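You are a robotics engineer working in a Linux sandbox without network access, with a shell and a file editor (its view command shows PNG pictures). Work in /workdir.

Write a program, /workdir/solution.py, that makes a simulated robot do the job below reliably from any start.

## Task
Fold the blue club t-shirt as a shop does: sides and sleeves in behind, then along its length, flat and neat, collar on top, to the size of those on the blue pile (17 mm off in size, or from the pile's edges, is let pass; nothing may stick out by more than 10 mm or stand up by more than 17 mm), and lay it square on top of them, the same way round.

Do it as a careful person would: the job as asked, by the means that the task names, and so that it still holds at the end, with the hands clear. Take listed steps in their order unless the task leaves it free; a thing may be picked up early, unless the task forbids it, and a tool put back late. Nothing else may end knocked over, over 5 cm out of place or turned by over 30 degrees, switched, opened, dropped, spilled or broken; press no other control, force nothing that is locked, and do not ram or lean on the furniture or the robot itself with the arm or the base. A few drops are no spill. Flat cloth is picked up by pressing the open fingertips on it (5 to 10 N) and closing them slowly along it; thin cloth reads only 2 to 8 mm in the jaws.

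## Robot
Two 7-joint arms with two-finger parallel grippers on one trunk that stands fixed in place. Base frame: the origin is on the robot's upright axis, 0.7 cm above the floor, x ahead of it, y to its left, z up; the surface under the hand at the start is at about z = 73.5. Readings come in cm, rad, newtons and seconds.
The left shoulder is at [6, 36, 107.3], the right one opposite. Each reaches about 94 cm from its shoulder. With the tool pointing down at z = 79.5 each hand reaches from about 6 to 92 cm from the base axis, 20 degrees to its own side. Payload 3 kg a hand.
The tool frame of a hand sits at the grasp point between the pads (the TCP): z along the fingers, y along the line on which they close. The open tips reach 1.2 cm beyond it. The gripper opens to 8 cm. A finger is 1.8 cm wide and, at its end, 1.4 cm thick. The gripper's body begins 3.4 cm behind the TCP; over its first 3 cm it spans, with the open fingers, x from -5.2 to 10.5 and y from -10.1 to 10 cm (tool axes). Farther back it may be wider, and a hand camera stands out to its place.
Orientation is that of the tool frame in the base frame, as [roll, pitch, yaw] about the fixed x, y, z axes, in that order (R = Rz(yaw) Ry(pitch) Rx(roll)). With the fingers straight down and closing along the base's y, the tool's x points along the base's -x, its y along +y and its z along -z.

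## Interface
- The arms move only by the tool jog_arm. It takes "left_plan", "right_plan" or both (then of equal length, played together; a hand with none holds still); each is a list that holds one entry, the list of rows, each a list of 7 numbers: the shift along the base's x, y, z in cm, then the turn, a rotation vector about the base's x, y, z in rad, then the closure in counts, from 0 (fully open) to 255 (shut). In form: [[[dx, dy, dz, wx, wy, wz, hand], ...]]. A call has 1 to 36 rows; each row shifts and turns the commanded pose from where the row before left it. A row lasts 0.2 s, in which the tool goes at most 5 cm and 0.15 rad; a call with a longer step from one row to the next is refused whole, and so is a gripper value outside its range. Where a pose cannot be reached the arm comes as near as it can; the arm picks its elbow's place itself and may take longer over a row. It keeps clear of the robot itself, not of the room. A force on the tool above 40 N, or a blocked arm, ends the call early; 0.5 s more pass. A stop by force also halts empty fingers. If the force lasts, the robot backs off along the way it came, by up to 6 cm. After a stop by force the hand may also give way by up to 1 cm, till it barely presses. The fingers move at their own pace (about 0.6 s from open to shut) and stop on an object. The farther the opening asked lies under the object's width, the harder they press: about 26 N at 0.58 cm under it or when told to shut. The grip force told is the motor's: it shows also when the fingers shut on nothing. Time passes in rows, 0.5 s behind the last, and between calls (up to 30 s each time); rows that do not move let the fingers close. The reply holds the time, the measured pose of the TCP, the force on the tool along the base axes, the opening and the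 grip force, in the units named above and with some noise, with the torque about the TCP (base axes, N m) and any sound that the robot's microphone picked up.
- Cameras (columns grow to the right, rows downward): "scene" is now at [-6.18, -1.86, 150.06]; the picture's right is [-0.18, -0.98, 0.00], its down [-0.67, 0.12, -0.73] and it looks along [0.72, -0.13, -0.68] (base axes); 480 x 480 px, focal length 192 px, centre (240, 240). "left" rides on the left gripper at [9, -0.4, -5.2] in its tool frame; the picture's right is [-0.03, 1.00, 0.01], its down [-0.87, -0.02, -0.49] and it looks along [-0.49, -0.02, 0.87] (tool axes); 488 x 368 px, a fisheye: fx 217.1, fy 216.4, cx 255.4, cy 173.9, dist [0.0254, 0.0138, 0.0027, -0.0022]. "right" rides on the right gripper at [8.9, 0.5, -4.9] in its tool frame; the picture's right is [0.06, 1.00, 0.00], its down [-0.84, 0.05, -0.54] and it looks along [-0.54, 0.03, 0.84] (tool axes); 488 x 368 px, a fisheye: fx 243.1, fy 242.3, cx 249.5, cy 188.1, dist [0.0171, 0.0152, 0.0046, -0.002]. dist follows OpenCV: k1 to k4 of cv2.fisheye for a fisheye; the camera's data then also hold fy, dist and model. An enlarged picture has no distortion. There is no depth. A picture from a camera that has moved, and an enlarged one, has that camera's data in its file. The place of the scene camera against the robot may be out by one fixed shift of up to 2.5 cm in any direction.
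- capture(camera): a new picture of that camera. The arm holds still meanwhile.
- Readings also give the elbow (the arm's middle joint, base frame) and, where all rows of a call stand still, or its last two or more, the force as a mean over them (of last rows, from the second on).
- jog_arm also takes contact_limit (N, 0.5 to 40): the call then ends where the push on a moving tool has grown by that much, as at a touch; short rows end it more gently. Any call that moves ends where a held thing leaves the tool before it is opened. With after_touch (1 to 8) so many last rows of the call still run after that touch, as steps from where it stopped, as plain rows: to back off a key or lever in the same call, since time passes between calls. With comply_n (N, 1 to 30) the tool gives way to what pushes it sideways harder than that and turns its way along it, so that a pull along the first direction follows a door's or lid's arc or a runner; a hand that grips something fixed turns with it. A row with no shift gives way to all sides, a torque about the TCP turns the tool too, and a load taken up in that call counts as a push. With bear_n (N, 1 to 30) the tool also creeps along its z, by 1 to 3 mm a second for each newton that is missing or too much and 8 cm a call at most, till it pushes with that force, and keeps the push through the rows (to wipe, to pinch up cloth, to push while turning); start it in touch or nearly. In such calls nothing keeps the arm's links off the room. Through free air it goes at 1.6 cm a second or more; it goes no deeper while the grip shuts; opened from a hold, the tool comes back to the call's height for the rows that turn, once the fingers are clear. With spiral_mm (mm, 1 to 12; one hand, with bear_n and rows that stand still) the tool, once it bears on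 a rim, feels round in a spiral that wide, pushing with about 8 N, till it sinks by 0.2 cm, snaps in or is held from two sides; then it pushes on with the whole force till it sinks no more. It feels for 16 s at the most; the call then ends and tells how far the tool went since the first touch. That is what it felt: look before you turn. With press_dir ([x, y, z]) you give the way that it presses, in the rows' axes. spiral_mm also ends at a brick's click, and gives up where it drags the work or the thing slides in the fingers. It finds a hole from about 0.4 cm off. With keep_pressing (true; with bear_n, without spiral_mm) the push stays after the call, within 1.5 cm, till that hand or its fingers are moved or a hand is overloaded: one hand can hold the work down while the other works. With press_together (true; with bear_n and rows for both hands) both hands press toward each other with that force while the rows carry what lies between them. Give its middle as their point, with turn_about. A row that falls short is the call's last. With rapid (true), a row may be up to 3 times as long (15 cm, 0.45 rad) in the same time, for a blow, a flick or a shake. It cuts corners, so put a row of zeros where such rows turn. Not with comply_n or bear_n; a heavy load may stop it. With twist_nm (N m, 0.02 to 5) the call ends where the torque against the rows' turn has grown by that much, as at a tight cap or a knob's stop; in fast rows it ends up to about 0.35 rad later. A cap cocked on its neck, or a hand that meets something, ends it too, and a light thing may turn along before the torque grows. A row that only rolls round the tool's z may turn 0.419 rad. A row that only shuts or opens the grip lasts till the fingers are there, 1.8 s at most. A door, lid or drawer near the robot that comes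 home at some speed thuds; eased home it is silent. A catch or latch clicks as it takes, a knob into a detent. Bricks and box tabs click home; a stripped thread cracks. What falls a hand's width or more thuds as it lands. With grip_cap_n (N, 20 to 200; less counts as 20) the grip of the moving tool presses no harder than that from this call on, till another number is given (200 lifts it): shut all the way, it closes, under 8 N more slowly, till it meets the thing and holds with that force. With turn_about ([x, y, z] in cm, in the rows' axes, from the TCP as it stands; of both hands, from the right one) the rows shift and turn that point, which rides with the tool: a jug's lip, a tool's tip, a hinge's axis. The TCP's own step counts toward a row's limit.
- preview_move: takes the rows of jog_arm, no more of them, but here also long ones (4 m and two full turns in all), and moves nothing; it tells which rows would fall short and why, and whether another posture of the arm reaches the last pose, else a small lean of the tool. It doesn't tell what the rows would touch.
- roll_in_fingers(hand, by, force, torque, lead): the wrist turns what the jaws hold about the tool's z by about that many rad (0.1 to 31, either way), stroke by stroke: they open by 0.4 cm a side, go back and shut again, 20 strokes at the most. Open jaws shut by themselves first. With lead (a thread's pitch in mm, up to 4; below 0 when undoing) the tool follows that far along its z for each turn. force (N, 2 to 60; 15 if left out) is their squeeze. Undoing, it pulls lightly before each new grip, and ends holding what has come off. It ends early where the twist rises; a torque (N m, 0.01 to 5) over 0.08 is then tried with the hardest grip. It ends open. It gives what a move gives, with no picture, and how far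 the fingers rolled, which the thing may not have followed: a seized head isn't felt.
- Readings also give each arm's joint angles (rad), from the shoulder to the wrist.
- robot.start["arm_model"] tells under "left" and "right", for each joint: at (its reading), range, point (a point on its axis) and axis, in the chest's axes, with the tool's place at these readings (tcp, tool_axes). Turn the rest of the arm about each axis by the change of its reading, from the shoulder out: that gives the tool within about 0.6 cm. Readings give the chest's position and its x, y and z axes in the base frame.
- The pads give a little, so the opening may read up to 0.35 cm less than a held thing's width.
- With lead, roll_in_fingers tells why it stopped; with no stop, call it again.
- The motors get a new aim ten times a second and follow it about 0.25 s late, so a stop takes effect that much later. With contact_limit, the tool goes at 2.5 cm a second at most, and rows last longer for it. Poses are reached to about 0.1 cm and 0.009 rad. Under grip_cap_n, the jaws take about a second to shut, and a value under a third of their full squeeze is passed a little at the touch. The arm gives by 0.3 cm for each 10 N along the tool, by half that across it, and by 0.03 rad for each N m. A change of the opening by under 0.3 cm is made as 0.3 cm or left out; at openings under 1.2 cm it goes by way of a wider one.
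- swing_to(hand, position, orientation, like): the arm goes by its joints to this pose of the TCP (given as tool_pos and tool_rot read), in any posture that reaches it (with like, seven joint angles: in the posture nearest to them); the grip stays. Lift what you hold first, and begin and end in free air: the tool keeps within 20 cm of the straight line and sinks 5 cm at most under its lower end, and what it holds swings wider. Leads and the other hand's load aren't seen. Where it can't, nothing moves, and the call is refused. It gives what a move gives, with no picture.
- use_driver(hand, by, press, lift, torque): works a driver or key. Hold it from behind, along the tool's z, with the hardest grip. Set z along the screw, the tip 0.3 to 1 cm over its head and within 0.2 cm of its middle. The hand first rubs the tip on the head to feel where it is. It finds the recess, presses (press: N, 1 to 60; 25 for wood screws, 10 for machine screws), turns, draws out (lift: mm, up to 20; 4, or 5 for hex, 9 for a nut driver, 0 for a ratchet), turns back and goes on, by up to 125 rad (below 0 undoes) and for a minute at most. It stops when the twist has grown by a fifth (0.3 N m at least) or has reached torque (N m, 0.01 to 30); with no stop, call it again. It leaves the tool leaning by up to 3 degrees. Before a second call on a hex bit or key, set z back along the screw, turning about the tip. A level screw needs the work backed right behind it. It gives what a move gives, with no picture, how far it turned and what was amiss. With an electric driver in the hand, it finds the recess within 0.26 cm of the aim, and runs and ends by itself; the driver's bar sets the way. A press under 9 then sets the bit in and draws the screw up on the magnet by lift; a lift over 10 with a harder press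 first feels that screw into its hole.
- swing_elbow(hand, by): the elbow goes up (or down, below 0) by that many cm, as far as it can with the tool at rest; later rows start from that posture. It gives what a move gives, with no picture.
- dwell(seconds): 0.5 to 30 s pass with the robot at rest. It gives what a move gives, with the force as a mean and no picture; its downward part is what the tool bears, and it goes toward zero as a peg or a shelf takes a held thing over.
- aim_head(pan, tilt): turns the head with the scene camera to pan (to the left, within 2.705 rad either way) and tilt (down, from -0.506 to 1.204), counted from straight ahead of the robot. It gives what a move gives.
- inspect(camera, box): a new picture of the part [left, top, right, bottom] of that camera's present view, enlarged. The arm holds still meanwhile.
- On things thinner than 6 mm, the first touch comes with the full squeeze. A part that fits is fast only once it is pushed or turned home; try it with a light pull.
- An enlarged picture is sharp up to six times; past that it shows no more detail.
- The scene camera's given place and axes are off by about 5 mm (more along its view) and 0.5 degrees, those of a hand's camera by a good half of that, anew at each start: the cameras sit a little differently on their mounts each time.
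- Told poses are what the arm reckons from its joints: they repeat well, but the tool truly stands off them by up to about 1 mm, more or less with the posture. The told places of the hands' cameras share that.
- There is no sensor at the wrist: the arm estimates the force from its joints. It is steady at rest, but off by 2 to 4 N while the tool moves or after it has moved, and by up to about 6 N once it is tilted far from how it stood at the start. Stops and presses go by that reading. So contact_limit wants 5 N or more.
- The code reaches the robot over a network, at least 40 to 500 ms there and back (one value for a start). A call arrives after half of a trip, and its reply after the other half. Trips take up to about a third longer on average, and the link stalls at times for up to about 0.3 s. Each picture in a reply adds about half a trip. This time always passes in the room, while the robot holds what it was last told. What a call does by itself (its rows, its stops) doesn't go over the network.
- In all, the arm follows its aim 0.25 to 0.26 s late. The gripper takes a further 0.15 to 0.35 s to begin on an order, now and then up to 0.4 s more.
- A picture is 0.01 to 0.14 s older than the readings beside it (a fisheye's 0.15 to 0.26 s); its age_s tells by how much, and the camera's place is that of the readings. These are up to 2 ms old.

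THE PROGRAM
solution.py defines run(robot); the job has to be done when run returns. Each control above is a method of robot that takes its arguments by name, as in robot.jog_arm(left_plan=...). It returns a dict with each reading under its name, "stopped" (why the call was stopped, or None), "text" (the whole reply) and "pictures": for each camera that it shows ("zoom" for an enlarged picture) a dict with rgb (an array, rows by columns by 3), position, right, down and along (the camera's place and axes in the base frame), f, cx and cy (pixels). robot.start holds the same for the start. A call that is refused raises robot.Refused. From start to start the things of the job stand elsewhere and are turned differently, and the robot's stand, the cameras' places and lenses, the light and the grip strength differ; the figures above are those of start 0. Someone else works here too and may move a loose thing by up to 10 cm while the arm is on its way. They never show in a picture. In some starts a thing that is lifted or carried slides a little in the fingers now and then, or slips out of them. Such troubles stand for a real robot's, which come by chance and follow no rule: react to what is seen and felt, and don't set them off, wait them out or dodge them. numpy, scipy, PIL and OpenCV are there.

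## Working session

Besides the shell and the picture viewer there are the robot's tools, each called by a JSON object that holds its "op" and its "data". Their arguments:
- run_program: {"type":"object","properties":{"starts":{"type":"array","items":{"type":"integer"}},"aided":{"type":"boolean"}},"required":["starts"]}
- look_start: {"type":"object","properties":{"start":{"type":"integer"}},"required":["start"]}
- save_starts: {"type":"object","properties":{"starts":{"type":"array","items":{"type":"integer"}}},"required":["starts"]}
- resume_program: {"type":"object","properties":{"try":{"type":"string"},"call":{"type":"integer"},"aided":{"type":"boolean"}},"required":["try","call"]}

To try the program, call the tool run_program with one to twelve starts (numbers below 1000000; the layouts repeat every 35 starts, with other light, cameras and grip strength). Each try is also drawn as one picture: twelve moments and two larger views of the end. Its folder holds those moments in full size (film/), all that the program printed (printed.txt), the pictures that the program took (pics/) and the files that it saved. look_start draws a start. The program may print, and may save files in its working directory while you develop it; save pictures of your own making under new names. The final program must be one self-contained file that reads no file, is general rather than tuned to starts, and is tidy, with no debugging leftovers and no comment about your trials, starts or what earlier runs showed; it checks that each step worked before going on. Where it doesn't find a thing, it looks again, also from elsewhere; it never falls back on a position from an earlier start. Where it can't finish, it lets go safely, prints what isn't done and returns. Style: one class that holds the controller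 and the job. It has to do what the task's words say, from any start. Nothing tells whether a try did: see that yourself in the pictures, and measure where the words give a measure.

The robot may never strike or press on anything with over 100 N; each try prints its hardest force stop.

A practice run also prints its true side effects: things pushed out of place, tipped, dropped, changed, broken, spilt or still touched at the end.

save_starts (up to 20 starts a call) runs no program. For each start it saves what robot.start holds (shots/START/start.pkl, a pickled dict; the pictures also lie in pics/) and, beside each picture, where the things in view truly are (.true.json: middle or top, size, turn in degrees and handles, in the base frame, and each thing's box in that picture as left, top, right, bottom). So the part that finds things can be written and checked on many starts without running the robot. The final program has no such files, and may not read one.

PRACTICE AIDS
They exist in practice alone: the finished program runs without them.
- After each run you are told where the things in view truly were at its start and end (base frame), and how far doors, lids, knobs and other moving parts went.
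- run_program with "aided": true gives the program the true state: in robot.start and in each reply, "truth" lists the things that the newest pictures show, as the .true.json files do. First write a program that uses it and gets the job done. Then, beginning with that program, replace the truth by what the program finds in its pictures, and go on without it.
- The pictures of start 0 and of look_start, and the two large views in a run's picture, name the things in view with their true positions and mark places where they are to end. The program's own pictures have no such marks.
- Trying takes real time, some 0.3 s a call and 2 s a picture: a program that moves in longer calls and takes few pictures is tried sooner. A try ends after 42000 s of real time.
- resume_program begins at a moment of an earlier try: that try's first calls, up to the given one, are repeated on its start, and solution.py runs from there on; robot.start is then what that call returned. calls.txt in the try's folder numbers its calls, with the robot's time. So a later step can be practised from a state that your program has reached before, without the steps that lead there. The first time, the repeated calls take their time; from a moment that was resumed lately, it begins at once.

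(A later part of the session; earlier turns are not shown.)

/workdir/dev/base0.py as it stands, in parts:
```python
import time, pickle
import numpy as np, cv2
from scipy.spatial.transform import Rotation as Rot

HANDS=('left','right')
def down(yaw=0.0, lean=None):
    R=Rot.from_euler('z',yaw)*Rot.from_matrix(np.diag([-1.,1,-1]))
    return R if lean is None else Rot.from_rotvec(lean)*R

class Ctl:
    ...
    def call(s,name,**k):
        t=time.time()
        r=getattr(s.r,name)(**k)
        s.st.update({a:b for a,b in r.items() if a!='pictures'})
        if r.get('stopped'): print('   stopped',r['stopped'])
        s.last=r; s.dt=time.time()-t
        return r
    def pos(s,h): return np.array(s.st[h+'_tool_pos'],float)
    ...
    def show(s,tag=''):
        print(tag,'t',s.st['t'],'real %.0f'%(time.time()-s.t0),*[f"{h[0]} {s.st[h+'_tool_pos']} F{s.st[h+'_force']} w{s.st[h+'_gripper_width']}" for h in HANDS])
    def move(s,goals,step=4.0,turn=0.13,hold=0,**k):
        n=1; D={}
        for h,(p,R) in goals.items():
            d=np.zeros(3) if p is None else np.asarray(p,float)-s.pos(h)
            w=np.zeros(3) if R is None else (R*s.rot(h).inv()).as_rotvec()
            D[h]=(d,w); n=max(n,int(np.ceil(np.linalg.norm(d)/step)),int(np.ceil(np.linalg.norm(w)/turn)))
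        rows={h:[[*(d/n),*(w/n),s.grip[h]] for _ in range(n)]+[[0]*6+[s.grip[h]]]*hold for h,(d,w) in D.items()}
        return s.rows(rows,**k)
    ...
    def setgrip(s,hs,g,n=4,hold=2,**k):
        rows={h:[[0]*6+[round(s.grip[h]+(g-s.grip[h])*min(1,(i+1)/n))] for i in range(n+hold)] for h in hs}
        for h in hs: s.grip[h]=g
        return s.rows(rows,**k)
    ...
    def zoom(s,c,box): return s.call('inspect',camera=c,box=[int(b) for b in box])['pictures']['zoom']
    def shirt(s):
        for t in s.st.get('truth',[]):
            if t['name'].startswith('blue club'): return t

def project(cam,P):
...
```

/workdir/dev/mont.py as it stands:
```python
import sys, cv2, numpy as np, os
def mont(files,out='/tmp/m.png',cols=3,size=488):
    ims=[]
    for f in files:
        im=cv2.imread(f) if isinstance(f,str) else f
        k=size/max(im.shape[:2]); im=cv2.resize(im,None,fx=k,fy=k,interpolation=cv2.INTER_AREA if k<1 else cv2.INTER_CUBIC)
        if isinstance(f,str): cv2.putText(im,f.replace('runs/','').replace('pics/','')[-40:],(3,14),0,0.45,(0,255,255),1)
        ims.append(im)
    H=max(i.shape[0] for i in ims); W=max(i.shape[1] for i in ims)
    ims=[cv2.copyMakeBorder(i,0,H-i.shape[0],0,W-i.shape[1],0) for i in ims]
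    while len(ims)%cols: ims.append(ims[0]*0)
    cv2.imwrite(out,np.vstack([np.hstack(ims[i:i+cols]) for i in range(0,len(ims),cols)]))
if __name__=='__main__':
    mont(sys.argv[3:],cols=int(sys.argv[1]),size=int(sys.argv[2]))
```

{"op": "run_program", "data": {"starts": [0,9,16,33], "aided": true}}

```text
start 0: the program ran to its end; ended at 25 s after 11 calls; force stops 0; side effects: club tee is still touched; picture: runs/004_start0/film.png
truly, at the start (base frame, cm): blue club t-shirt middle [64.9, -3.9, 76.1], its own corners (two of the hem, then the upper outer ends) [[66.6, -4.9, 73.6], [64.1, 1.3, 73.6], [62.5, 5.2, 74.0], [70.4, -12.2, 73.6]], the middle of its top edge [66.6, 7.4, 73.6], 24% lying open; folded club t-shirt middle [67.0, -35.3, 76.5]; red spare spool middle [56.7, 46.0, 75.4], turned -76.0 degrees; blue washer tub middle [45.9, 48.4, 75.5], turned -52.0 degrees; folded club t-shirt middle [67.6, -35.9, 74.5]; pink leader spool middle [64.5, 49.7, 75.4], turned -142.0 degrees; orange bearing carton middle [48.3, 54.2, 75.6], turned -121.0 degrees; purple wax stick middle [63.4, 57.4, 76.3], turned -141.0 degrees; yellow grease jar middle [55.5, 59.2, 75.5], turned -88.0 degrees
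truly, at the end (base frame, cm): blue club t-shirt middle [64.6, -20.8, 97.5], its own corners (two of the hem, then the upper outer ends) [[66.3, -29.6, 93.5], [58.6, -24.0, 77.4], [65.1, -19.9, 76.7], [64.9, -23.4, 117.2]], the middle of its top edge [68.0, -23.7, 96.6], 15% lying open; folded club t-shirt middle [67.0, -35.3, 76.5]
1799048999.8942838
 t 4.1 real 8 l [62.97, 3.49, 78.5] F[0.5, 1.1, 1.9] w4.22 r [70.09, -11.72, 78.38] F[1.7, -0.8, 0.7] w4.22
 t 5.5 real 26 l [62.97, 3.4, 75.51] F[0.0, 2.4, 3.3] w4.22 r [70.14, -11.78, 75.38] F[1.2, -0.3, 2.2] w4.22
 t 6.9 real 46 l [62.99, 3.42, 75.4] F[-0.8, 0.8, 6.7] w4.18 r [70.15, -11.81, 75.13] F[0.5, -0.3, 7.5] w4.18
 t 15.4 real 197 l [63.12, 3.49, 75.4] F[1.5, 1.2, 6.9] w0.88 r [70.23, -11.75, 75.1] F[1.6, 0.0, 6.9] w0.82
{'name': 'blue club t-shirt', 'centre': [64.8, -4.1, 75.6], 'corners': [[73.2, -14.3, 75.4], [68.6, 7.3, 73.7], [54.5, 1.4, 74.1], [56.8, -10.2, 76.1]], 'top_z': 80.3, 'own_corners': [[66.4, -5.0, 73.6], [63.4, 0.8, 73.6], [62.6, 5.1, 73.6], [70.4, -12.2, 73.9]], 'lies_open': 0.23, 'neck': [66.6, 7.6, 73.7]}
 t 17.9 real 238 l [64.79, 8.97, 98.08] F[1.7, -2.9, -0.8] w0.78 r [64.77, -16.89, 98.05] F[1.8, 3.2, 0.7] w0.82
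{'name': 'blue club t-shirt', 'centre': [62.6, -2.4, 90.1], 'corners': [[66.0, -20.6, 97.8], [64.5, 12.6, 95.5], [53.6, 1.0, 74.7], [63.9, -20.2, 97.5]], 'top_z': 99.5, 'own_corners': [[65.1, -13.0, 74.0], [63.0, 1.0, 73.7], [64.8, 10.6, 96.1], [64.7, -17.3, 96.9]], 'lies_open': 0.18, 'neck': [64.7, 6.2, 92.9]}
   stopped stopped in row 6 (left hand): the held thing left the tool; the commanded pose is now the measured one
 t 19.9 real 265 l [64.74, 15.41, 112.29] F[-0.8, 2.4, -1.3] w0.0 r [64.94, -16.29, 112.45] F[1.1, 1.2, 0.0] w0.78
{'name': 'blue club t-shirt', 'centre': [64.3, -13.0, 91.6], 'corners': [[71.1, -12.8, 83.1], [63.8, -2.1, 79.7], [54.9, -15.4, 73.7], [70.4, -19.2, 85.2]], 'top_z': 113.1, 'own_corners': [[63.5, -20.2, 86.8], [57.0, -15.7, 73.7], [67.5, -15.0, 74.1], [64.9, -16.7, 111.2]], 'lies_open': 0.14, 'neck': [67.0, -15.4, 90.3]}
 t 25.4 real 308 l [65.01, 25.02, 118.52] F[-2.1, 0.3, -0.4] w0.0 r [64.93, -23.0, 118.45] F[3.0, 1.7, -0.5] w0.78
{'name': 'blue club t-shirt', 'centre': [64.6, -20.8, 97.5], 'corners': [[73.2, -27.9, 92.5], [63.1, -9.6, 86.0], [57.7, -15.4, 85.8], [66.3, -29.6, 93.6]], 'top_z': 119.1, 'own_corners': [[66.3, -29.6, 93.6], [58.6, -23.9, 77.4], [65.1, -19.9, 76.7], [64.9, -23.4, 117.2]], 'lies_open': 0.15, 'neck': [68.0, -23.7, 96.6]}
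1799049309.5816498

start 9: the program ran to its end; ended at 27 s after 11 calls; force stops 0; side effects: club tee is still touched; picture: runs/004_start9/film.png
truly, at the start (base frame, cm): blue club t-shirt middle [53.8, 5.7, 76.2], its own corners (two of the hem, then the upper outer ends) [[55.4, 4.7, 73.7], [53.2, 11.0, 73.8], [51.8, 15.0, 74.2], [58.7, -2.8, 73.7]], the middle of its top edge [56.0, 17.0, 73.8], 24% lying open; folded club t-shirt middle [53.5, -30.0, 76.6]; folded club t-shirt middle [53.2, -30.8, 74.6]; pink leader spool middle [63.7, 42.5, 75.5], turned -82.0 degrees; green cleaner bottle middle [75.0, 43.2, 78.2], turned -153.0 degrees; red spare spool middle [51.4, 44.7, 75.5], turned -68.0 degrees; amber oil dropper middle [68.9, 51.8, 77.8], turned -70.0 degrees; blue washer tub middle [50.2, 51.1, 75.6], turned -117.0 degrees; purple wax stick middle [58.9, 55.7, 76.4], turned -99.0 degrees; white swab tube middle [73.4, 58.0, 77.2], turned -124.0 degrees; yellow grease jar middle [53.6, 59.7, 75.6], turned -109.0 degrees; orange bearing carton middle [46.8, 57.0, 75.7], turned -103.0 degrees
truly, at the end (base frame, cm): blue club t-shirt middle [54.1, 32.2, 106.8], its own corners (two of the hem, then the upper outer ends) [[53.3, 39.2, 89.4], [53.6, 32.9, 115.1], [53.8, 36.4, 117.1], [55.6, 33.7, 90.1]], the middle of its top edge [54.3, 38.4, 114.9], 8% lying open; red spare spool middle [51.4, 44.7, 75.5], turned -68.0 degrees; pink leader spool middle [63.7, 42.5, 75.5], turned -82.0 degrees
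1799049001.2813177
 t 4.1 real 9 l [52.08, 13.25, 78.66] F[0.5, 0.0, -0.2] w4.19 r [58.35, -2.42, 78.5] F[1.5, 0.0, 1.1] w4.19
 t 5.6 real 26 l [52.27, 13.23, 75.55] F[0.1, 0.1, 2.0] w4.22 r [58.45, -2.35, 75.53] F[-0.5, 1.1, 0.1] w4.19
 t 7.1 real 51 l [52.27, 13.21, 75.49] F[-1.6, 1.9, 6.3] w4.22 r [58.47, -2.34, 75.26] F[-1.7, -0.4, 7.4] w4.19
 t 14.8 real 201 l [52.34, 13.18, 75.5] F[1.3, 0.5, 6.6] w0.77 r [58.56, -2.27, 75.28] F[1.7, 0.8, 6.9] w0.83
{'name': 'blue club t-shirt', 'centre': [53.7, 5.8, 75.5], 'corners': [[61.5, -4.5, 74.4], [57.1, 16.7, 73.8], [51.8, 20.0, 74.0], [45.4, 0.5, 76.4]], 'top_z': 80.1, 'own_corners': [[55.3, 4.7, 73.7], [52.2, 10.6, 73.7], [52.0, 14.9, 74.0], [58.7, -2.7, 74.0]], 'lies_open': 0.21, 'neck': [55.7, 17.6, 73.8]}
 t 17.5 real 248 l [53.54, 18.45, 98.23] F[-1.7, -7.0, -4.3] w0.77 r [53.64, -7.19, 98.26] F[3.2, 7.7, 0.7] w0.8
{'name': 'blue club t-shirt', 'centre': [52.5, 8.9, 93.5], 'corners': [[55.2, -10.2, 96.7], [54.6, 23.1, 95.7], [53.9, 22.7, 95.7], [52.8, -10.1, 98.0]], 'top_z': 100.4, 'own_corners': [[55.4, 4.9, 74.6], [53.2, 16.5, 95.1], [53.6, 20.2, 96.7], [53.6, -7.5, 96.9]], 'lies_open': 0.14, 'neck': [55.2, 17.3, 94.7]}
   stopped stopped in row 5 (right hand): the held thing left the tool; the commanded pose is now the measured one
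 t 19.2 real 272 l [53.78, 23.45, 108.37] F[-0.6, 2.0, -3.6] w0.77 r [53.82, -7.04, 108.3] F[1.1, 0.2, 1.3] w0.0
{'name': 'blue club t-shirt', 'centre': [54.1, 20.5, 96.7], 'corners': [[61.3, 19.6, 85.0], [55.4, 30.1, 106.7], [47.5, 17.1, 96.5], [50.8, 14.5, 98.0]], 'top_z': 110.5, 'own_corners': [[53.3, 26.4, 79.0], [53.6, 21.7, 104.9], [53.8, 25.2, 106.9], [55.9, 21.2, 79.9]], 'lies_open': 0.08, 'neck': [54.3, 27.4, 104.6]}
 t 26.3 real 338 l [53.77, 34.63, 118.59] F[-1.9, 0.5, -2.3] w0.77 r [53.77, -13.29, 118.55] F[1.3, -0.4, 0.7] w0.0
{'name': 'blue club t-shirt', 'centre': [54.1, 32.2, 106.8], 'corners': [[61.0, 33.0, 94.9], [55.4, 41.3, 116.8], [47.6, 28.6, 106.4], [52.0, 26.0, 108.4]], 'top_z': 120.6, 'own_corners': [[53.5, 39.2, 89.4], [53.6, 32.9, 115.1], [53.8, 36.4, 117.1], [55.7, 33.8, 90.1]], 'lies_open': 0.08, 'neck': [54.3, 38.5, 114.9]}
1799049341.2766464

start 16: the program ran to its end; ended at 26 s after 11 calls; force stops 0; side effects: club tee is still touched; picture: runs/004_start16/film.png
truly, at the start (base frame, cm): blue club t-shirt middle [57.3, -0.5, 77.5], its own corners (two of the hem, then the upper outer ends) [[58.8, -1.7, 75.1], [57.3, 4.9, 75.1], [56.4, 9.0, 75.5], [61.3, -9.5, 75.0]], the middle of its top edge [60.8, 10.5, 75.1], 24% lying open; folded club t-shirt middle [61.7, -35.1, 77.9]; folded club t-shirt middle [60.9, -35.1, 75.9]; pink leader spool middle [48.3, 46.2, 76.9], turned -55.0 degrees; green cleaner bottle middle [55.0, 51.7, 79.6], turned -121.0 degrees; red spare spool middle [40.7, 43.9, 76.9], turned -71.0 degrees
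truly, at the end (base frame, cm): blue club t-shirt middle [56.9, -17.1, 99.4], its own corners (two of the hem, then the upper outer ends) [[52.5, -21.0, 94.8], [53.8, -19.6, 78.6], [56.8, -11.1, 79.6], [57.2, -20.0, 118.8]], the middle of its top edge [59.5, -18.7, 98.4], 12% lying open
1799049001.625551
 t 3.8 real 9 l [56.63, 7.28, 79.95] F[-0.2, -0.2, -0.5] w4.21 r [61.09, -9.05, 80.0] F[0.8, -0.9, -0.9] w4.21
 t 5.1 real 26 l [56.59, 7.18, 76.88] F[-1.2, -0.6, 2.4] w4.21 r [61.12, -9.03, 76.85] F[0.9, -0.5, 0.8] w4.21
 t 6.5 real 48 l [56.65, 7.17, 76.76] F[-2.1, -0.3, 6.1] w4.21 r [61.19, -9.01, 76.57] F[0.0, -1.3, 6.9] w4.21
 t 15.5 real 214 l [56.73, 7.14, 76.74] F[-0.1, 0.2, 7.0] w0.76 r [61.22, -8.98, 76.56] F[2.7, 0.5, 6.9] w0.65
{'name': 'blue club t-shirt', 'centre': [57.2, -0.5, 77.0], 'corners': [[62.8, 10.1, 75.1], [57.5, 14.0, 75.6], [48.4, -5.2, 77.5], [63.4, -11.8, 76.4]], 'top_z': 81.6, 'own_corners': [[58.7, -1.7, 75.1], [56.7, 4.5, 75.0], [56.6, 9.0, 75.0], [61.3, -9.4, 75.3]], 'lies_open': 0.23, 'neck': [60.9, 10.8, 75.1]}
 t 17.9 real 255 l [57.13, 12.46, 99.67] F[0.4, -4.7, -1.2] w0.68 r [57.15, -13.39, 99.56] F[1.6, 4.3, -2.1] w0.65
{'name': 'blue club t-shirt', 'centre': [55.3, 1.5, 91.7], 'corners': [[57.5, 15.6, 98.0], [55.9, 15.9, 96.0], [55.9, -16.4, 99.3], [58.0, -16.9, 99.1]], 'top_z': 101.5, 'own_corners': [[57.6, -9.3, 75.2], [56.2, 4.8, 75.1], [57.1, 14.1, 97.6], [57.1, -13.8, 98.3]], 'lies_open': 0.17, 'neck': [56.9, 9.7, 94.4]}
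   stopped stopped in row 5 (left hand): the held thing left the tool; the commanded pose is now the measured one
 t 19.6 real 275 l [57.15, 18.0, 111.72] F[-0.4, 0.3, -0.9] w0.0 r [57.22, -13.05, 111.73] F[1.2, -0.8, -0.9] w0.65
{'name': 'blue club t-shirt', 'centre': [57.3, -12.8, 91.5], 'corners': [[61.7, -19.9, 82.3], [62.7, -7.7, 82.1], [49.2, -12.0, 80.0], [53.3, -22.5, 75.9]], 'top_z': 112.5, 'own_corners': [[52.0, -15.3, 86.5], [54.5, -19.9, 75.1], [60.8, -8.7, 75.1], [57.1, -13.5, 110.5]], 'lies_open': 0.14, 'neck': [58.1, -13.3, 90.5]}
 t 25.6 real 340 l [57.37, 28.54, 120.18] F[0.3, -0.6, 0.4] w0.0 r [57.25, -19.54, 120.08] F[0.8, -0.2, -1.8] w0.65
{'name': 'blue club t-shirt', 'centre': [56.9, -17.1, 99.4], 'corners': [[61.9, -25.0, 90.7], [61.4, -10.9, 83.5], [48.8, -12.1, 86.6], [57.1, -25.6, 93.0]], 'top_z': 120.9, 'own_corners': [[52.5, -21.1, 94.8], [53.8, -19.6, 78.6], [56.9, -11.1, 79.6], [57.2, -20.0, 118.8]], 'lies_open': 0.13, 'neck': [59.5, -18.7, 98.4]}
1799049342.6049793

start 33: the program ran to its end; ended at 26 s after 11 calls; force stops 0; side effects: club tee is still touched; picture: runs/004_start33/film.png
truly, at the start (base frame, cm): blue club t-shirt middle [57.6, 6.7, 76.5], its own corners (two of the hem, then the upper outer ends) [[59.4, 6.0, 74.1], [56.3, 11.8, 74.1], [54.2, 15.5, 74.5], [63.9, -0.9, 74.0]], the middle of its top edge [58.1, 18.2, 74.1], 24% lying open; pink leader spool middle [48.8, 43.1, 75.8], turned -71.0 degrees; red spare spool middle [40.2, 44.3, 75.8], turned -41.0 degrees; green cleaner bottle middle [54.4, 54.7, 78.5], turned -36.0 degrees; folded club t-shirt middle [53.3, -40.9, 76.9]; blue washer tub middle [34.3, 41.6, 75.9], turned -99.0 degrees; white swab tube middle [59.0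, 59.1, 77.5], turned -92.0 degrees; folded club t-shirt middle [53.0, -41.7, 74.9]; purple wax stick middle [41.6, 54.1, 76.7], turned -65.0 degrees; amber oil dropper middle [47.5, 58.6, 78.2], turned -112.0 degrees
truly, at the end (base frame, cm): blue club t-shirt middle [57.6, 32.6, 107.5], its own corners (two of the hem, then the upper outer ends) [[58.3, 37.9, 90.0], [57.4, 33.8, 115.4], [57.7, 37.2, 117.0], [60.6, 34.3, 90.9]], the middle of its top edge [61.0, 41.4, 113.4], 11% lying open; pink leader spool middle [48.8, 43.1, 75.8], turned -71.0 degrees
1799049002.213472
 t 4.4 real 13 l [54.8, 13.68, 79.03] F[-0.9, 0.4, 2.4] w4.2 r [63.6, -0.63, 78.84] F[1.2, -1.4, 1.6] w4.2
 t 5.8 real 33 l [54.88, 13.88, 75.9] F[-0.8, 0.1, 5.1] w4.2 r [63.69, -0.46, 75.92] F[1.3, 0.3, 2.8] w4.2
 t 7.2 real 54 l [54.89, 13.87, 75.83] F[-1.9, 1.1, 7.4] w4.2 r [63.68, -0.47, 75.6] F[1.8, 0.2, 5.3] w4.19
 t 16.7 real 236 l [54.85, 13.89, 75.81] F[0.5, 1.0, 6.9] w0.81 r [63.7, -0.4, 75.54] F[2.0, 1.3, 6.4] w0.76
{'name': 'blue club t-shirt', 'centre': [57.5, 6.8, 76.0], 'corners': [[59.9, 18.6, 74.1], [53.4, 20.4, 74.6], [50.0, 0.3, 77.1], [66.6, -2.8, 75.8]], 'top_z': 81.0, 'own_corners': [[59.4, 6.0, 74.1], [55.5, 11.2, 74.0], [54.3, 15.4, 74.2], [64.1, -0.9, 74.4]], 'lies_open': 0.23, 'neck': [57.9, 18.7, 74.1]}
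 t 19.3 real 275 l [57.54, 19.56, 98.74] F[-1.1, -5.9, 0.2] w0.78 r [57.42, -6.2, 98.73] F[2.2, 6.0, 0.5] w0.74
{'name': 'blue club t-shirt', 'centre': [56.0, 9.7, 94.4], 'corners': [[58.4, 23.7, 95.4], [57.4, 23.5, 95.7], [56.8, -9.4, 98.5], [58.1, -10.0, 98.8]], 'top_z': 100.9, 'own_corners': [[58.2, 5.4, 76.5], [57.1, 17.4, 95.6], [57.6, 21.2, 97.0], [57.3, -6.8, 97.7]], 'lies_open': 0.15, 'neck': [58.3, 17.5, 94.5]}
   stopped stopped in row 8 (right hand): the held thing left the tool; the commanded pose is now the measured one
 t 21.5 real 303 l [57.68, 27.78, 116.47] F[-1.5, 0.7, 1.2] w0.76 r [57.59, -5.63, 116.45] F[1.4, 0.8, 0.8] w0.0
{'name': 'blue club t-shirt', 'centre': [57.6, 23.5, 105.1], 'corners': [[65.7, 22.0, 90.7], [58.4, 34.3, 113.0], [48.9, 21.5, 106.3], [60.3, 16.3, 92.7]], 'top_z': 118.5, 'own_corners': [[59.4, 26.4, 87.3], [57.4, 25.8, 112.9], [57.7, 29.3, 114.4], [60.9, 23.3, 88.4]], 'lies_open': 0.12, 'neck': [59.7, 33.0, 110.1]}
 t 25.6 real 338 l [57.64, 35.71, 119.03] F[-0.5, -0.6, 0.1] w0.76 r [57.64, -12.24, 119.06] F[1.0, 1.6, 0.2] w0.0
{'name': 'blue club t-shirt', 'centre': [57.6, 32.7, 107.5], 'corners': [[65.8, 32.7, 93.3], [58.5, 42.3, 115.7], [49.1, 30.0, 108.5], [62.7, 28.0, 95.5]], 'top_z': 121.1, 'own_corners': [[58.3, 38.2, 90.0], [57.5, 33.8, 115.4], [57.7, 37.2, 117.0], [60.7, 34.5, 91.0]], 'lies_open': 0.11, 'neck': [61.0, 41.5, 113.4]}
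1799049341.2501857
```

```bash
cd /workdir; ls runs; for d in $(ls -d runs/* | tail -4); do echo $d; cut -c1-420 $d/printed.txt; done
```

```text
003_start0
004_start0
004_start16
004_start33
004_start9
runs/004_start0
1799048999.8942838
 t 4.1 real 8 l [62.97, 3.49, 78.5] F[0.5, 1.1, 1.9] w4.22 r [70.09, -11.72, 78.38] F[1.7, -0.8, 0.7] w4.22
 t 5.5 real 26 l [62.97, 3.4, 75.51] F[0.0, 2.4, 3.3] w4.22 r [70.14, -11.78, 75.38] F[1.2, -0.3, 2.2] w4.22
 t 6.9 real 46 l [62.99, 3.42, 75.4] F[-0.8, 0.8, 6.7] w4.18 r [70.15, -11.81, 75.13] F[0.5, -0.3, 7.5] w4.18
 t 15.4 real 197 l [63.12, 3.49, 75.4] F[1.5, 1.2, 6.9] w0.88 r [70.23, -11.75, 75.1] F[1.6, 0.0, 6.9] w0.82
{'name': 'blue club t-shirt', 'centre': [64.8, -4.1, 75.6], 'corners': [[73.2, -14.3, 75.4], [68.6, 7.3, 73.7], [54.5, 1.4, 74.1], [56.8, -10.2, 76.1]], 'top_z': 80.3, 'own_corners': [[66.4, -5.0, 73.6], [63.4, 0.8, 73.6], [62.6, 5.1, 73.6], [70.4, -12.2, 73.9]], 'lies_open': 0.23, 'neck': [66.6, 7.6, 73.7]}
 t 17.9 real 238 l [64.79, 8.97, 98.08] F[1.7, -2.9, -0.8] w0.78 r [64.77, -16.89, 98.05] F[1.8, 3.2, 0.7] w0.82
{'name': 'blue club t-shirt', 'centre': [62.6, -2.4, 90.1], 'corners': [[66.0, -20.6, 97.8], [64.5, 12.6, 95.5], [53.6, 1.0, 74.7], [63.9, -20.2, 97.5]], 'top_z': 99.5, 'own_corners': [[65.1, -13.0, 74.0], [63.0, 1.0, 73.7], [64.8, 10.6, 96.1], [64.7, -17.3, 96.9]], 'lies_open': 0.18, 'neck': [64.7, 6.2, 92.9]}
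   stopped stopped in row 6 (left hand): the held thing left the tool; the commanded pose is now the measured one
 t 19.9 real 265 l [64.74, 15.41, 112.29] F[-0.8, 2.4, -1.3] w0.0 r [64.94, -16.29, 112.45] F[1.1, 1.2, 0.0] w0.78
{'name': 'blue club t-shirt', 'centre': [64.3, -13.0, 91.6], 'corners': [[71.1, -12.8, 83.1], [63.8, -2.1, 79.7], [54.9, -15.4, 73.7], [70.4, -19.2, 85.2]], 'top_z': 113.1, 'own_corners': [[63.5, -20.2, 86.8], [57.0, -15.7, 73.7], [67.5, -15.0, 74.1], [64.9, -16.7, 111.2]], 'lies_open': 0.14, 'neck': [67.0, -15.4, 90.3]}
 t 25.4 real 308 l [65.01, 25.02, 118.52] F[-2.1, 0.3, -0.4] w0.0 r [64.93, -23.0, 118.45] F[3.0, 1.7, -0.5] w0.78
{'name': 'blue club t-shirt', 'centre': [64.6, -20.8, 97.5], 'corners': [[73.2, -27.9, 92.5], [63.1, -9.6, 86.0], [57.7, -15.4, 85.8], [66.3, -29.6, 93.6]], 'top_z': 119.1, 'own_corners': [[66.3, -29.6, 93.6], [58.6, -23.9, 77.4], [65.1, -19.9, 76.7], [64.9, -23.4, 117.2]], 'lies_open': 0.15, 'neck': [68.0, -23.7, 96.6]}
1799049309.5816498
runs/004_start16
1799049001.625551
 t 3.8 real 9 l [56.63, 7.28, 79.95] F[-0.2, -0.2, -0.5] w4.21 r [61.09, -9.05, 80.0] F[0.8, -0.9, -0.9] w4.21
 t 5.1 real 26 l [56.59, 7.18, 76.88] F[-1.2, -0.6, 2.4] w4.21 r [61.12, -9.03, 76.85] F[0.9, -0.5, 0.8] w4.21
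 t 6.5 real 48 l [56.65, 7.17, 76.76] F[-2.1, -0.3, 6.1] w4.21 r [61.19, -9.01, 76.57] F[0.0, -1.3, 6.9] w4.21
 t 15.5 real 214 l [56.73, 7.14, 76.74] F[-0.1, 0.2, 7.0] w0.76 r [61.22, -8.98, 76.56] F[2.7, 0.5, 6.9] w0.65
{'name': 'blue club t-shirt', 'centre': [57.2, -0.5, 77.0], 'corners': [[62.8, 10.1, 75.1], [57.5, 14.0, 75.6], [48.4, -5.2, 77.5], [63.4, -11.8, 76.4]], 'top_z': 81.6, 'own_corners': [[58.7, -1.7, 75.1], [56.7, 4.5, 75.0], [56.6, 9.0, 75.0], [61.3, -9.4, 75.3]], 'lies_open': 0.23, 'neck': [60.9, 10.8, 75.1]}
 t 17.9 real 255 l [57.13, 12.46, 99.67] F[0.4, -4.7, -1.2] w0.68 r [57.15, -13.39, 99.56] F[1.6, 4.3, -2.1] w0.65
{'name': 'blue club t-shirt', 'centre': [55.3, 1.5, 91.7], 'corners': [[57.5, 15.6, 98.0], [55.9, 15.9, 96.0], [55.9, -16.4, 99.3], [58.0, -16.9, 99.1]], 'top_z': 101.5, 'own_corners': [[57.6, -9.3, 75.2], [56.2, 4.8, 75.1], [57.1, 14.1, 97.6], [57.1, -13.8, 98.3]], 'lies_open': 0.17, 'neck': [56.9, 9.7, 94.4]}
   stopped stopped in row 5 (left hand): the held thing left the tool; the commanded pose is now the measured one
 t 19.6 real 275 l [57.15, 18.0, 111.72] F[-0.4, 0.3, -0.9] w0.0 r [57.22, -13.05, 111.73] F[1.2, -0.8, -0.9] w0.65
{'name': 'blue club t-shirt', 'centre': [57.3, -12.8, 91.5], 'corners': [[61.7, -19.9, 82.3], [62.7, -7.7, 82.1], [49.2, -12.0, 80.0], [53.3, -22.5, 75.9]], 'top_z': 112.5, 'own_corners': [[52.0, -15.3, 86.5], [54.5, -19.9, 75.1], [60.8, -8.7, 75.1], [57.1, -13.5, 110.5]], 'lies_open': 0.14, 'neck': [58.1, -13.3, 90.5]}
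 t 25.6 real 340 l [57.37, 28.54, 120.18] F[0.3, -0.6, 0.4] w0.0 r [57.25, -19.54, 120.08] F[0.8, -0.2, -1.8] w0.65
{'name': 'blue club t-shirt', 'centre': [56.9, -17.1, 99.4], 'corners': [[61.9, -25.0, 90.7], [61.4, -10.9, 83.5], [48.8, -12.1, 86.6], [57.1, -25.6, 93.0]], 'top_z': 120.9, 'own_corners': [[52.5, -21.1, 94.8], [53.8, -19.6, 78.6], [56.9, -11.1, 79.6], [57.2, -20.0, 118.8]], 'lies_open': 0.13, 'neck': [59.5, -18.7, 98.4]}
1799049342.6049793
runs/004_start33
1799049002.213472
 t 4.4 real 13 l [54.8, 13.68, 79.03] F[-0.9, 0.4, 2.4] w4.2 r [63.6, -0.63, 78.84] F[1.2, -1.4, 1.6] w4.2
 t 5.8 real 33 l [54.88, 13.88, 75.9] F[-0.8, 0.1, 5.1] w4.2 r [63.69, -0.46, 75.92] F[1.3, 0.3, 2.8] w4.2
 t 7.2 real 54 l [54.89, 13.87, 75.83] F[-1.9, 1.1, 7.4] w4.2 r [63.68, -0.47, 75.6] F[1.8, 0.2, 5.3] w4.19
 t 16.7 real 236 l [54.85, 13.89, 75.81] F[0.5, 1.0, 6.9] w0.81 r [63.7, -0.4, 75.54] F[2.0, 1.3, 6.4] w0.76
{'name': 'blue club t-shirt', 'centre': [57.5, 6.8, 76.0], 'corners': [[59.9, 18.6, 74.1], [53.4, 20.4, 74.6], [50.0, 0.3, 77.1], [66.6, -2.8, 75.8]], 'top_z': 81.0, 'own_corners': [[59.4, 6.0, 74.1], [55.5, 11.2, 74.0], [54.3, 15.4, 74.2], [64.1, -0.9, 74.4]], 'lies_open': 0.23, 'neck': [57.9, 18.7, 74.1]}
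 t 19.3 real 275 l [57.54, 19.56, 98.74] F[-1.1, -5.9, 0.2] w0.78 r [57.42, -6.2, 98.73] F[2.2, 6.0, 0.5] w0.74
{'name': 'blue club t-shirt', 'centre': [56.0, 9.7, 94.4], 'corners': [[58.4, 23.7, 95.4], [57.4, 23.5, 95.7], [56.8, -9.4, 98.5], [58.1, -10.0, 98.8]], 'top_z': 100.9, 'own_corners': [[58.2, 5.4, 76.5], [57.1, 17.4, 95.6], [57.6, 21.2, 97.0], [57.3, -6.8, 97.7]], 'lies_open': 0.15, 'neck': [58.3, 17.5, 94.5]}
   stopped stopped in row 8 (right hand): the held thing left the tool; the commanded pose is now the measured one
 t 21.5 real 303 l [57.68, 27.78, 116.47] F[-1.5, 0.7, 1.2] w0.76 r [57.59, -5.63, 116.45] F[1.4, 0.8, 0.8] w0.0
{'name': 'blue club t-shirt', 'centre': [57.6, 23.5, 105.1], 'corners': [[65.7, 22.0, 90.7], [58.4, 34.3, 113.0], [48.9, 21.5, 106.3], [60.3, 16.3, 92.7]], 'top_z': 118.5, 'own_corners': [[59.4, 26.4, 87.3], [57.4, 25.8, 112.9], [57.7, 29.3, 114.4], [60.9, 23.3, 88.4]], 'lies_open': 0.12, 'neck': [59.7, 33.0, 110.1]}
 t 25.6 real 338 l [57.64, 35.71, 119.03] F[-0.5, -0.6, 0.1] w0.76 r [57.64, -12.24, 119.06] F[1.0, 1.6, 0.2] w0.0
{'name': 'blue club t-shirt', 'centre': [57.6, 32.7, 107.5], 'corners': [[65.8, 32.7, 93.3], [58.5, 42.3, 115.7], [49.1, 30.0, 108.5], [62.7, 28.0, 95.5]], 'top_z': 121.1, 'own_corners': [[58.3, 38.2, 90.0], [57.5, 33.8, 115.4], [57.7, 37.2, 117.0], [60.7, 34.5, 91.0]], 'lies_open': 0.11, 'neck': [61.0, 41.5, 113.4]}
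1799049341.2501857
runs/004_start9
1799049001.2813177
 t 4.1 real 9 l [52.08, 13.25, 78.66] F[0.5, 0.0, -0.2] w4.19 r [58.35, -2.42, 78.5] F[1.5, 0.0, 1.1] w4.19
 t 5.6 real 26 l [52.27, 13.23, 75.55] F[0.1, 0.1, 2.0] w4.22 r [58.45, -2.35, 75.53] F[-0.5, 1.1, 0.1] w4.19
 t 7.1 real 51 l [52.27, 13.21, 75.49] F[-1.6, 1.9, 6.3] w4.22 r [58.47, -2.34, 75.26] F[-1.7, -0.4, 7.4] w4.19
 t 14.8 real 201 l [52.34, 13.18, 75.5] F[1.3, 0.5, 6.6] w0.77 r [58.56, -2.27, 75.28] F[1.7, 0.8, 6.9] w0.83
{'name': 'blue club t-shirt', 'centre': [53.7, 5.8, 75.5], 'corners': [[61.5, -4.5, 74.4], [57.1, 16.7, 73.8], [51.8, 20.0, 74.0], [45.4, 0.5, 76.4]], 'top_z': 80.1, 'own_corners': [[55.3, 4.7, 73.7], [52.2, 10.6, 73.7], [52.0, 14.9, 74.0], [58.7, -2.7, 74.0]], 'lies_open': 0.21, 'neck': [55.7, 17.6, 73.8]}
 t 17.5 real 248 l [53.54, 18.45, 98.23] F[-1.7, -7.0, -4.3] w0.77 r [53.64, -7.19, 98.26] F[3.2, 7.7, 0.7] w0.8
{'name': 'blue club t-shirt', 'centre': [52.5, 8.9, 93.5], 'corners': [[55.2, -10.2, 96.7], [54.6, 23.1, 95.7], [53.9, 22.7, 95.7], [52.8, -10.1, 98.0]], 'top_z': 100.4, 'own_corners': [[55.4, 4.9, 74.6], [53.2, 16.5, 95.1], [53.6, 20.2, 96.7], [53.6, -7.5, 96.9]], 'lies_open': 0.14, 'neck': [55.2, 17.3, 94.7]}
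   stopped stopped in row 5 (right hand): the held thing left the tool; the commanded pose is now the measured one
 t 19.2 real 272 l [53.78, 23.45, 108.37] F[-0.6, 2.0, -3.6] w0.77 r [53.82, -7.04, 108.3] F[1.1, 0.2, 1.3] w0.0
{'name': 'blue club t-shirt', 'centre': [54.1, 20.5, 96.7], 'corners': [[61.3, 19.6, 85.0], [55.4, 30.1, 106.7], [47.5, 17.1, 96.5], [50.8, 14.5, 98.0]], 'top_z': 110.5, 'own_corners': [[53.3, 26.4, 79.0], [53.6, 21.7, 104.9], [53.8, 25.2, 106.9], [55.9, 21.2, 79.9]], 'lies_open': 0.08, 'neck': [54.3, 27.4, 104.6]}
 t 26.3 real 338 l [53.77, 34.63, 118.59] F[-1.9, 0.5, -2.3] w0.77 r [53.77, -13.29, 118.55] F[1.3, -0.4, 0.7] w0.0
{'name': 'blue club t-shirt', 'centre': [54.1, 32.2, 106.8], 'corners': [[61.0, 33.0, 94.9], [55.4, 41.3, 116.8], [47.6, 28.6, 106.4], [52.0, 26.0, 108.4]], 'top_z': 120.6, 'own_corners': [[53.5, 39.2, 89.4], [53.6, 32.9, 115.1], [53.8, 36.4, 117.1], [55.7, 33.8, 90.1]], 'lies_open': 0.08, 'neck': [54.3, 38.5, 114.9]}
1799049341.2766464
```

```bash
cd /workdir; python3 -c "import mujoco; print(mujoco.__version__)"; python3 dev/mont.py 4 400 runs/004_start0/pics/*zoom.png runs/004_start9/pics/*zoom.png runs/004_start16/pics/*zoom.png
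```

```text
3.10.0
```

View /tmp/m.png

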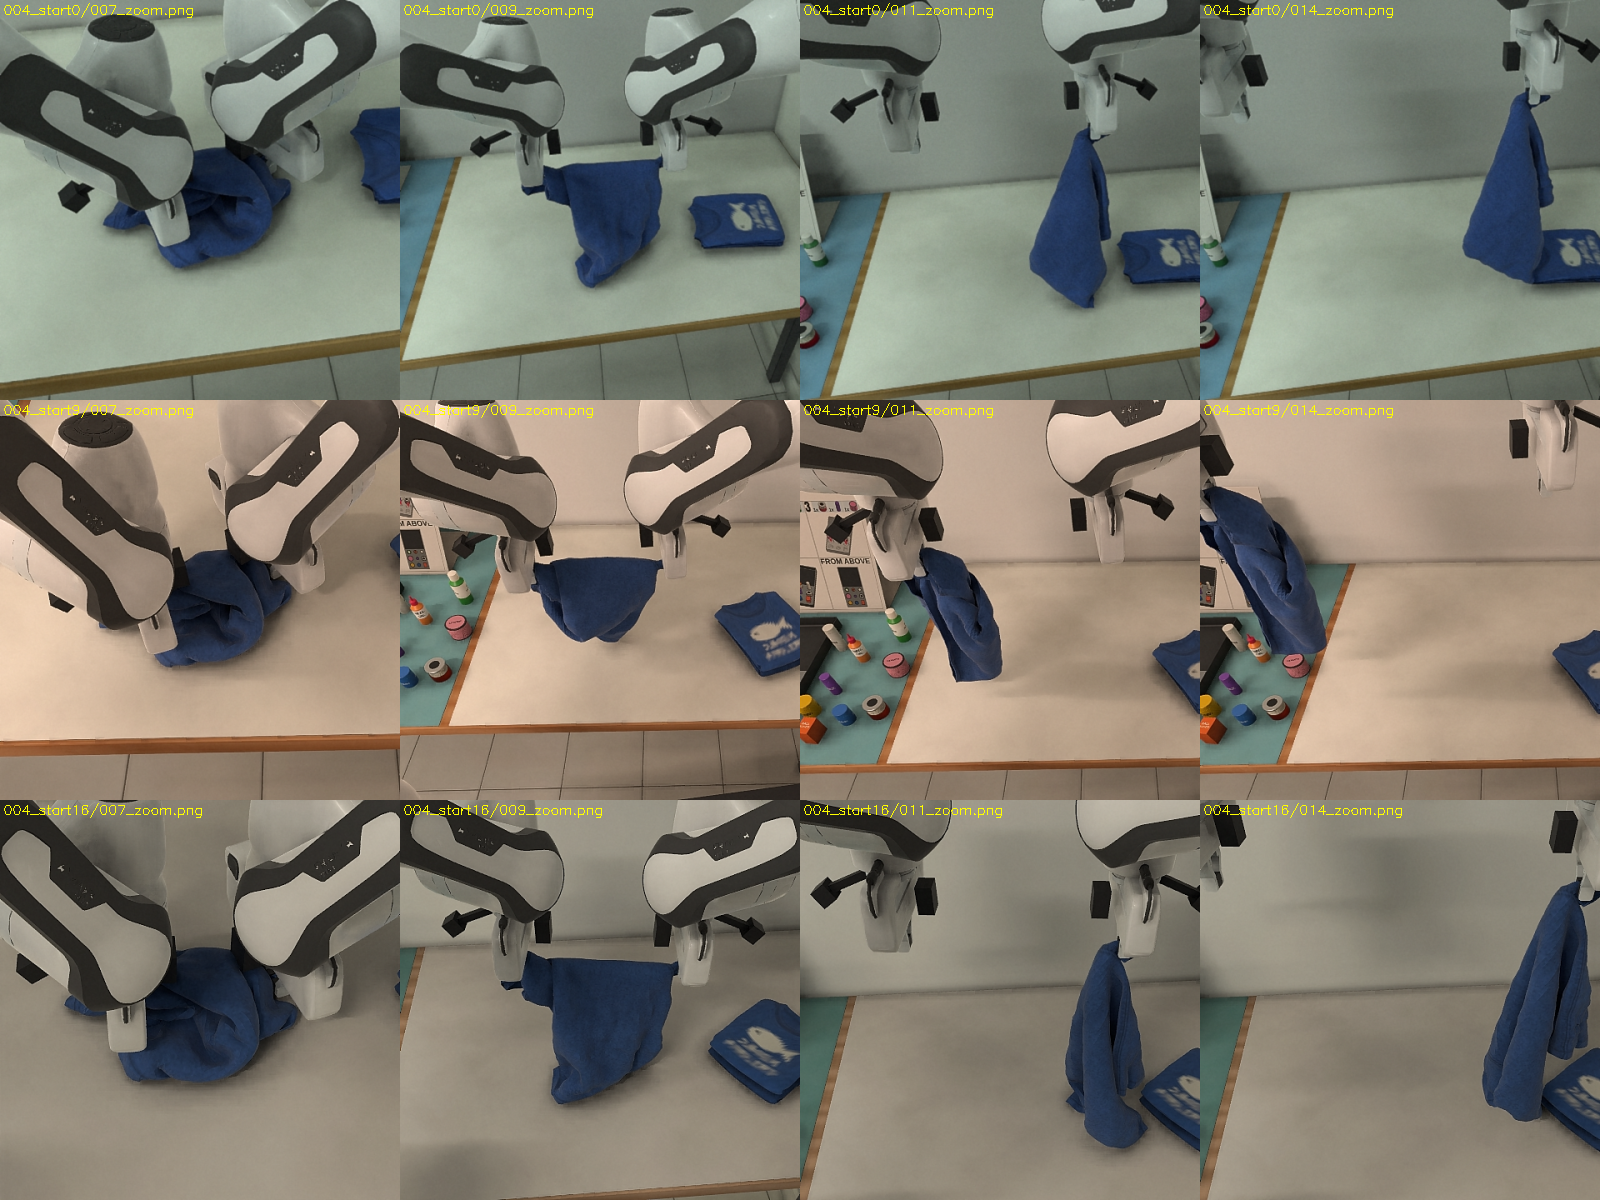

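```bash
cd /workdir; python3 - <<'EOF'
import pickle
tab={}
for s in range(35):
    st=pickle.load(open(f'shots/{s}/start.pkl','rb')); P=st['pictures']
    tab[(P['scene']['f'],P['left']['f'])]=s
src=open('dev/base0.py').read()
src=src.replace("import time, pickle","import time, pickle\n_log=open('log.txt','w',buffering=1)\ndef print(*a): _log.write(' '.join(map(str,a))+'\\n')")
src+=f"\nTAB={tab}\n"+'''
def startno(robot):
    P=robot.start['pictures']; return TAB.get((P['scene']['f'],P['left']['f']))
def look(c,P,half=90):
    u=project(c.cam,P); half=half*c.cam['f']/190; z=c.zoom('scene',[u[0]-half,u[1]-half,u[0]+half,u[1]+half]); s=c.shirt()
    if s: print('   shirt',s['own_corners'],s['neck'],s['lies_open'],s['top_z'])
    return z
def outward(d): return down(np.arctan2(-d[1],-d[0]))
def unit(v): v=np.asarray(v,float); return v/np.linalg.norm(v)
'''
open('dev/base1.py','w').write(src)
EOF
cat dev/base1.py > solution.py; cat >> solution.py <<'EOF'
def pinch(c,h,p,R,zt,n,g=130):
    c.grip[h]=g
    c.move({h:([*p,zt+4],R)},step=4.8); c.show('above')
    c.move({h:([*p,zt+0.8],R)},step=0.5,contact_limit=7); c.show('touch')
    c.setgrip([h],255,n=n,hold=0); c.show('shut%d'%n)
def run(robot):
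    c=Ctl(robot); c.cam=robot.start['pictures']['scene']; k=startno(robot)
    sh=c.shirt(); ce=np.array(sh['centre']); oc=np.array(sh['own_corners']); zt=oc[0,2]-0.1
    n=[1,3,8][k%3]
    d=unit((oc[3]-ce)[:2]); p=oc[3,:2]-d*0.3
    c.move({'left':([45,35,105],down(-np.pi/2)),'right':([*p,zt+15],outward(d))},step=4.8,turn=0.145)
    pinch(c,'right',p,outward(d),zt,n)
    x,y=ce[0],ce[1]+8
    c.move({'right':([x,y+8,zt+48],down(np.pi/2))},step=4); c.show('up')
    look(c,[x,y+8,zt+25])
    c.move({'right':([x,y-22,zt+6],None)},step=4); c.show('laid')
    look(c,[x,y,zt],60)
    oc=np.array(c.shirt()['own_corners']); ce=np.array(c.shirt()['centre'])
    d=unit((oc[2]-ce)[:2]); p=oc[2,:2]-d*1.0
    pinch(c,'left',p,outward(d),zt,n)
    c.move({'left':([x+10,y+16,zt+38],down(-np.pi/2)),'right':([x+10,y-16,zt+38],down(np.pi/2))},step=4); c.show('both')
    look(c,[x+10,y,zt+20])
    c.move({'left':([x+10,y+23,zt+38],None),'right':([x+10,y-23,zt+38],None)},step=0.4,contact_limit=5); c.show('taut')
    look(c,[x+10,y,zt+20])
    c.move({h:(c.pos(h)+[-22,-s*0.8,-35],None) for h,s in (('left',1),('right',-1))},step=4); c.show('down')
    c.setgrip(HANDS,130,n=1,hold=0)
    c.move({'left':([40,40,110],None),'right':([40,-40,110],None)},step=4.8); c.show('away')
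    look(c,[x,y,zt],60)
EOF
```

```text
(no output)
```

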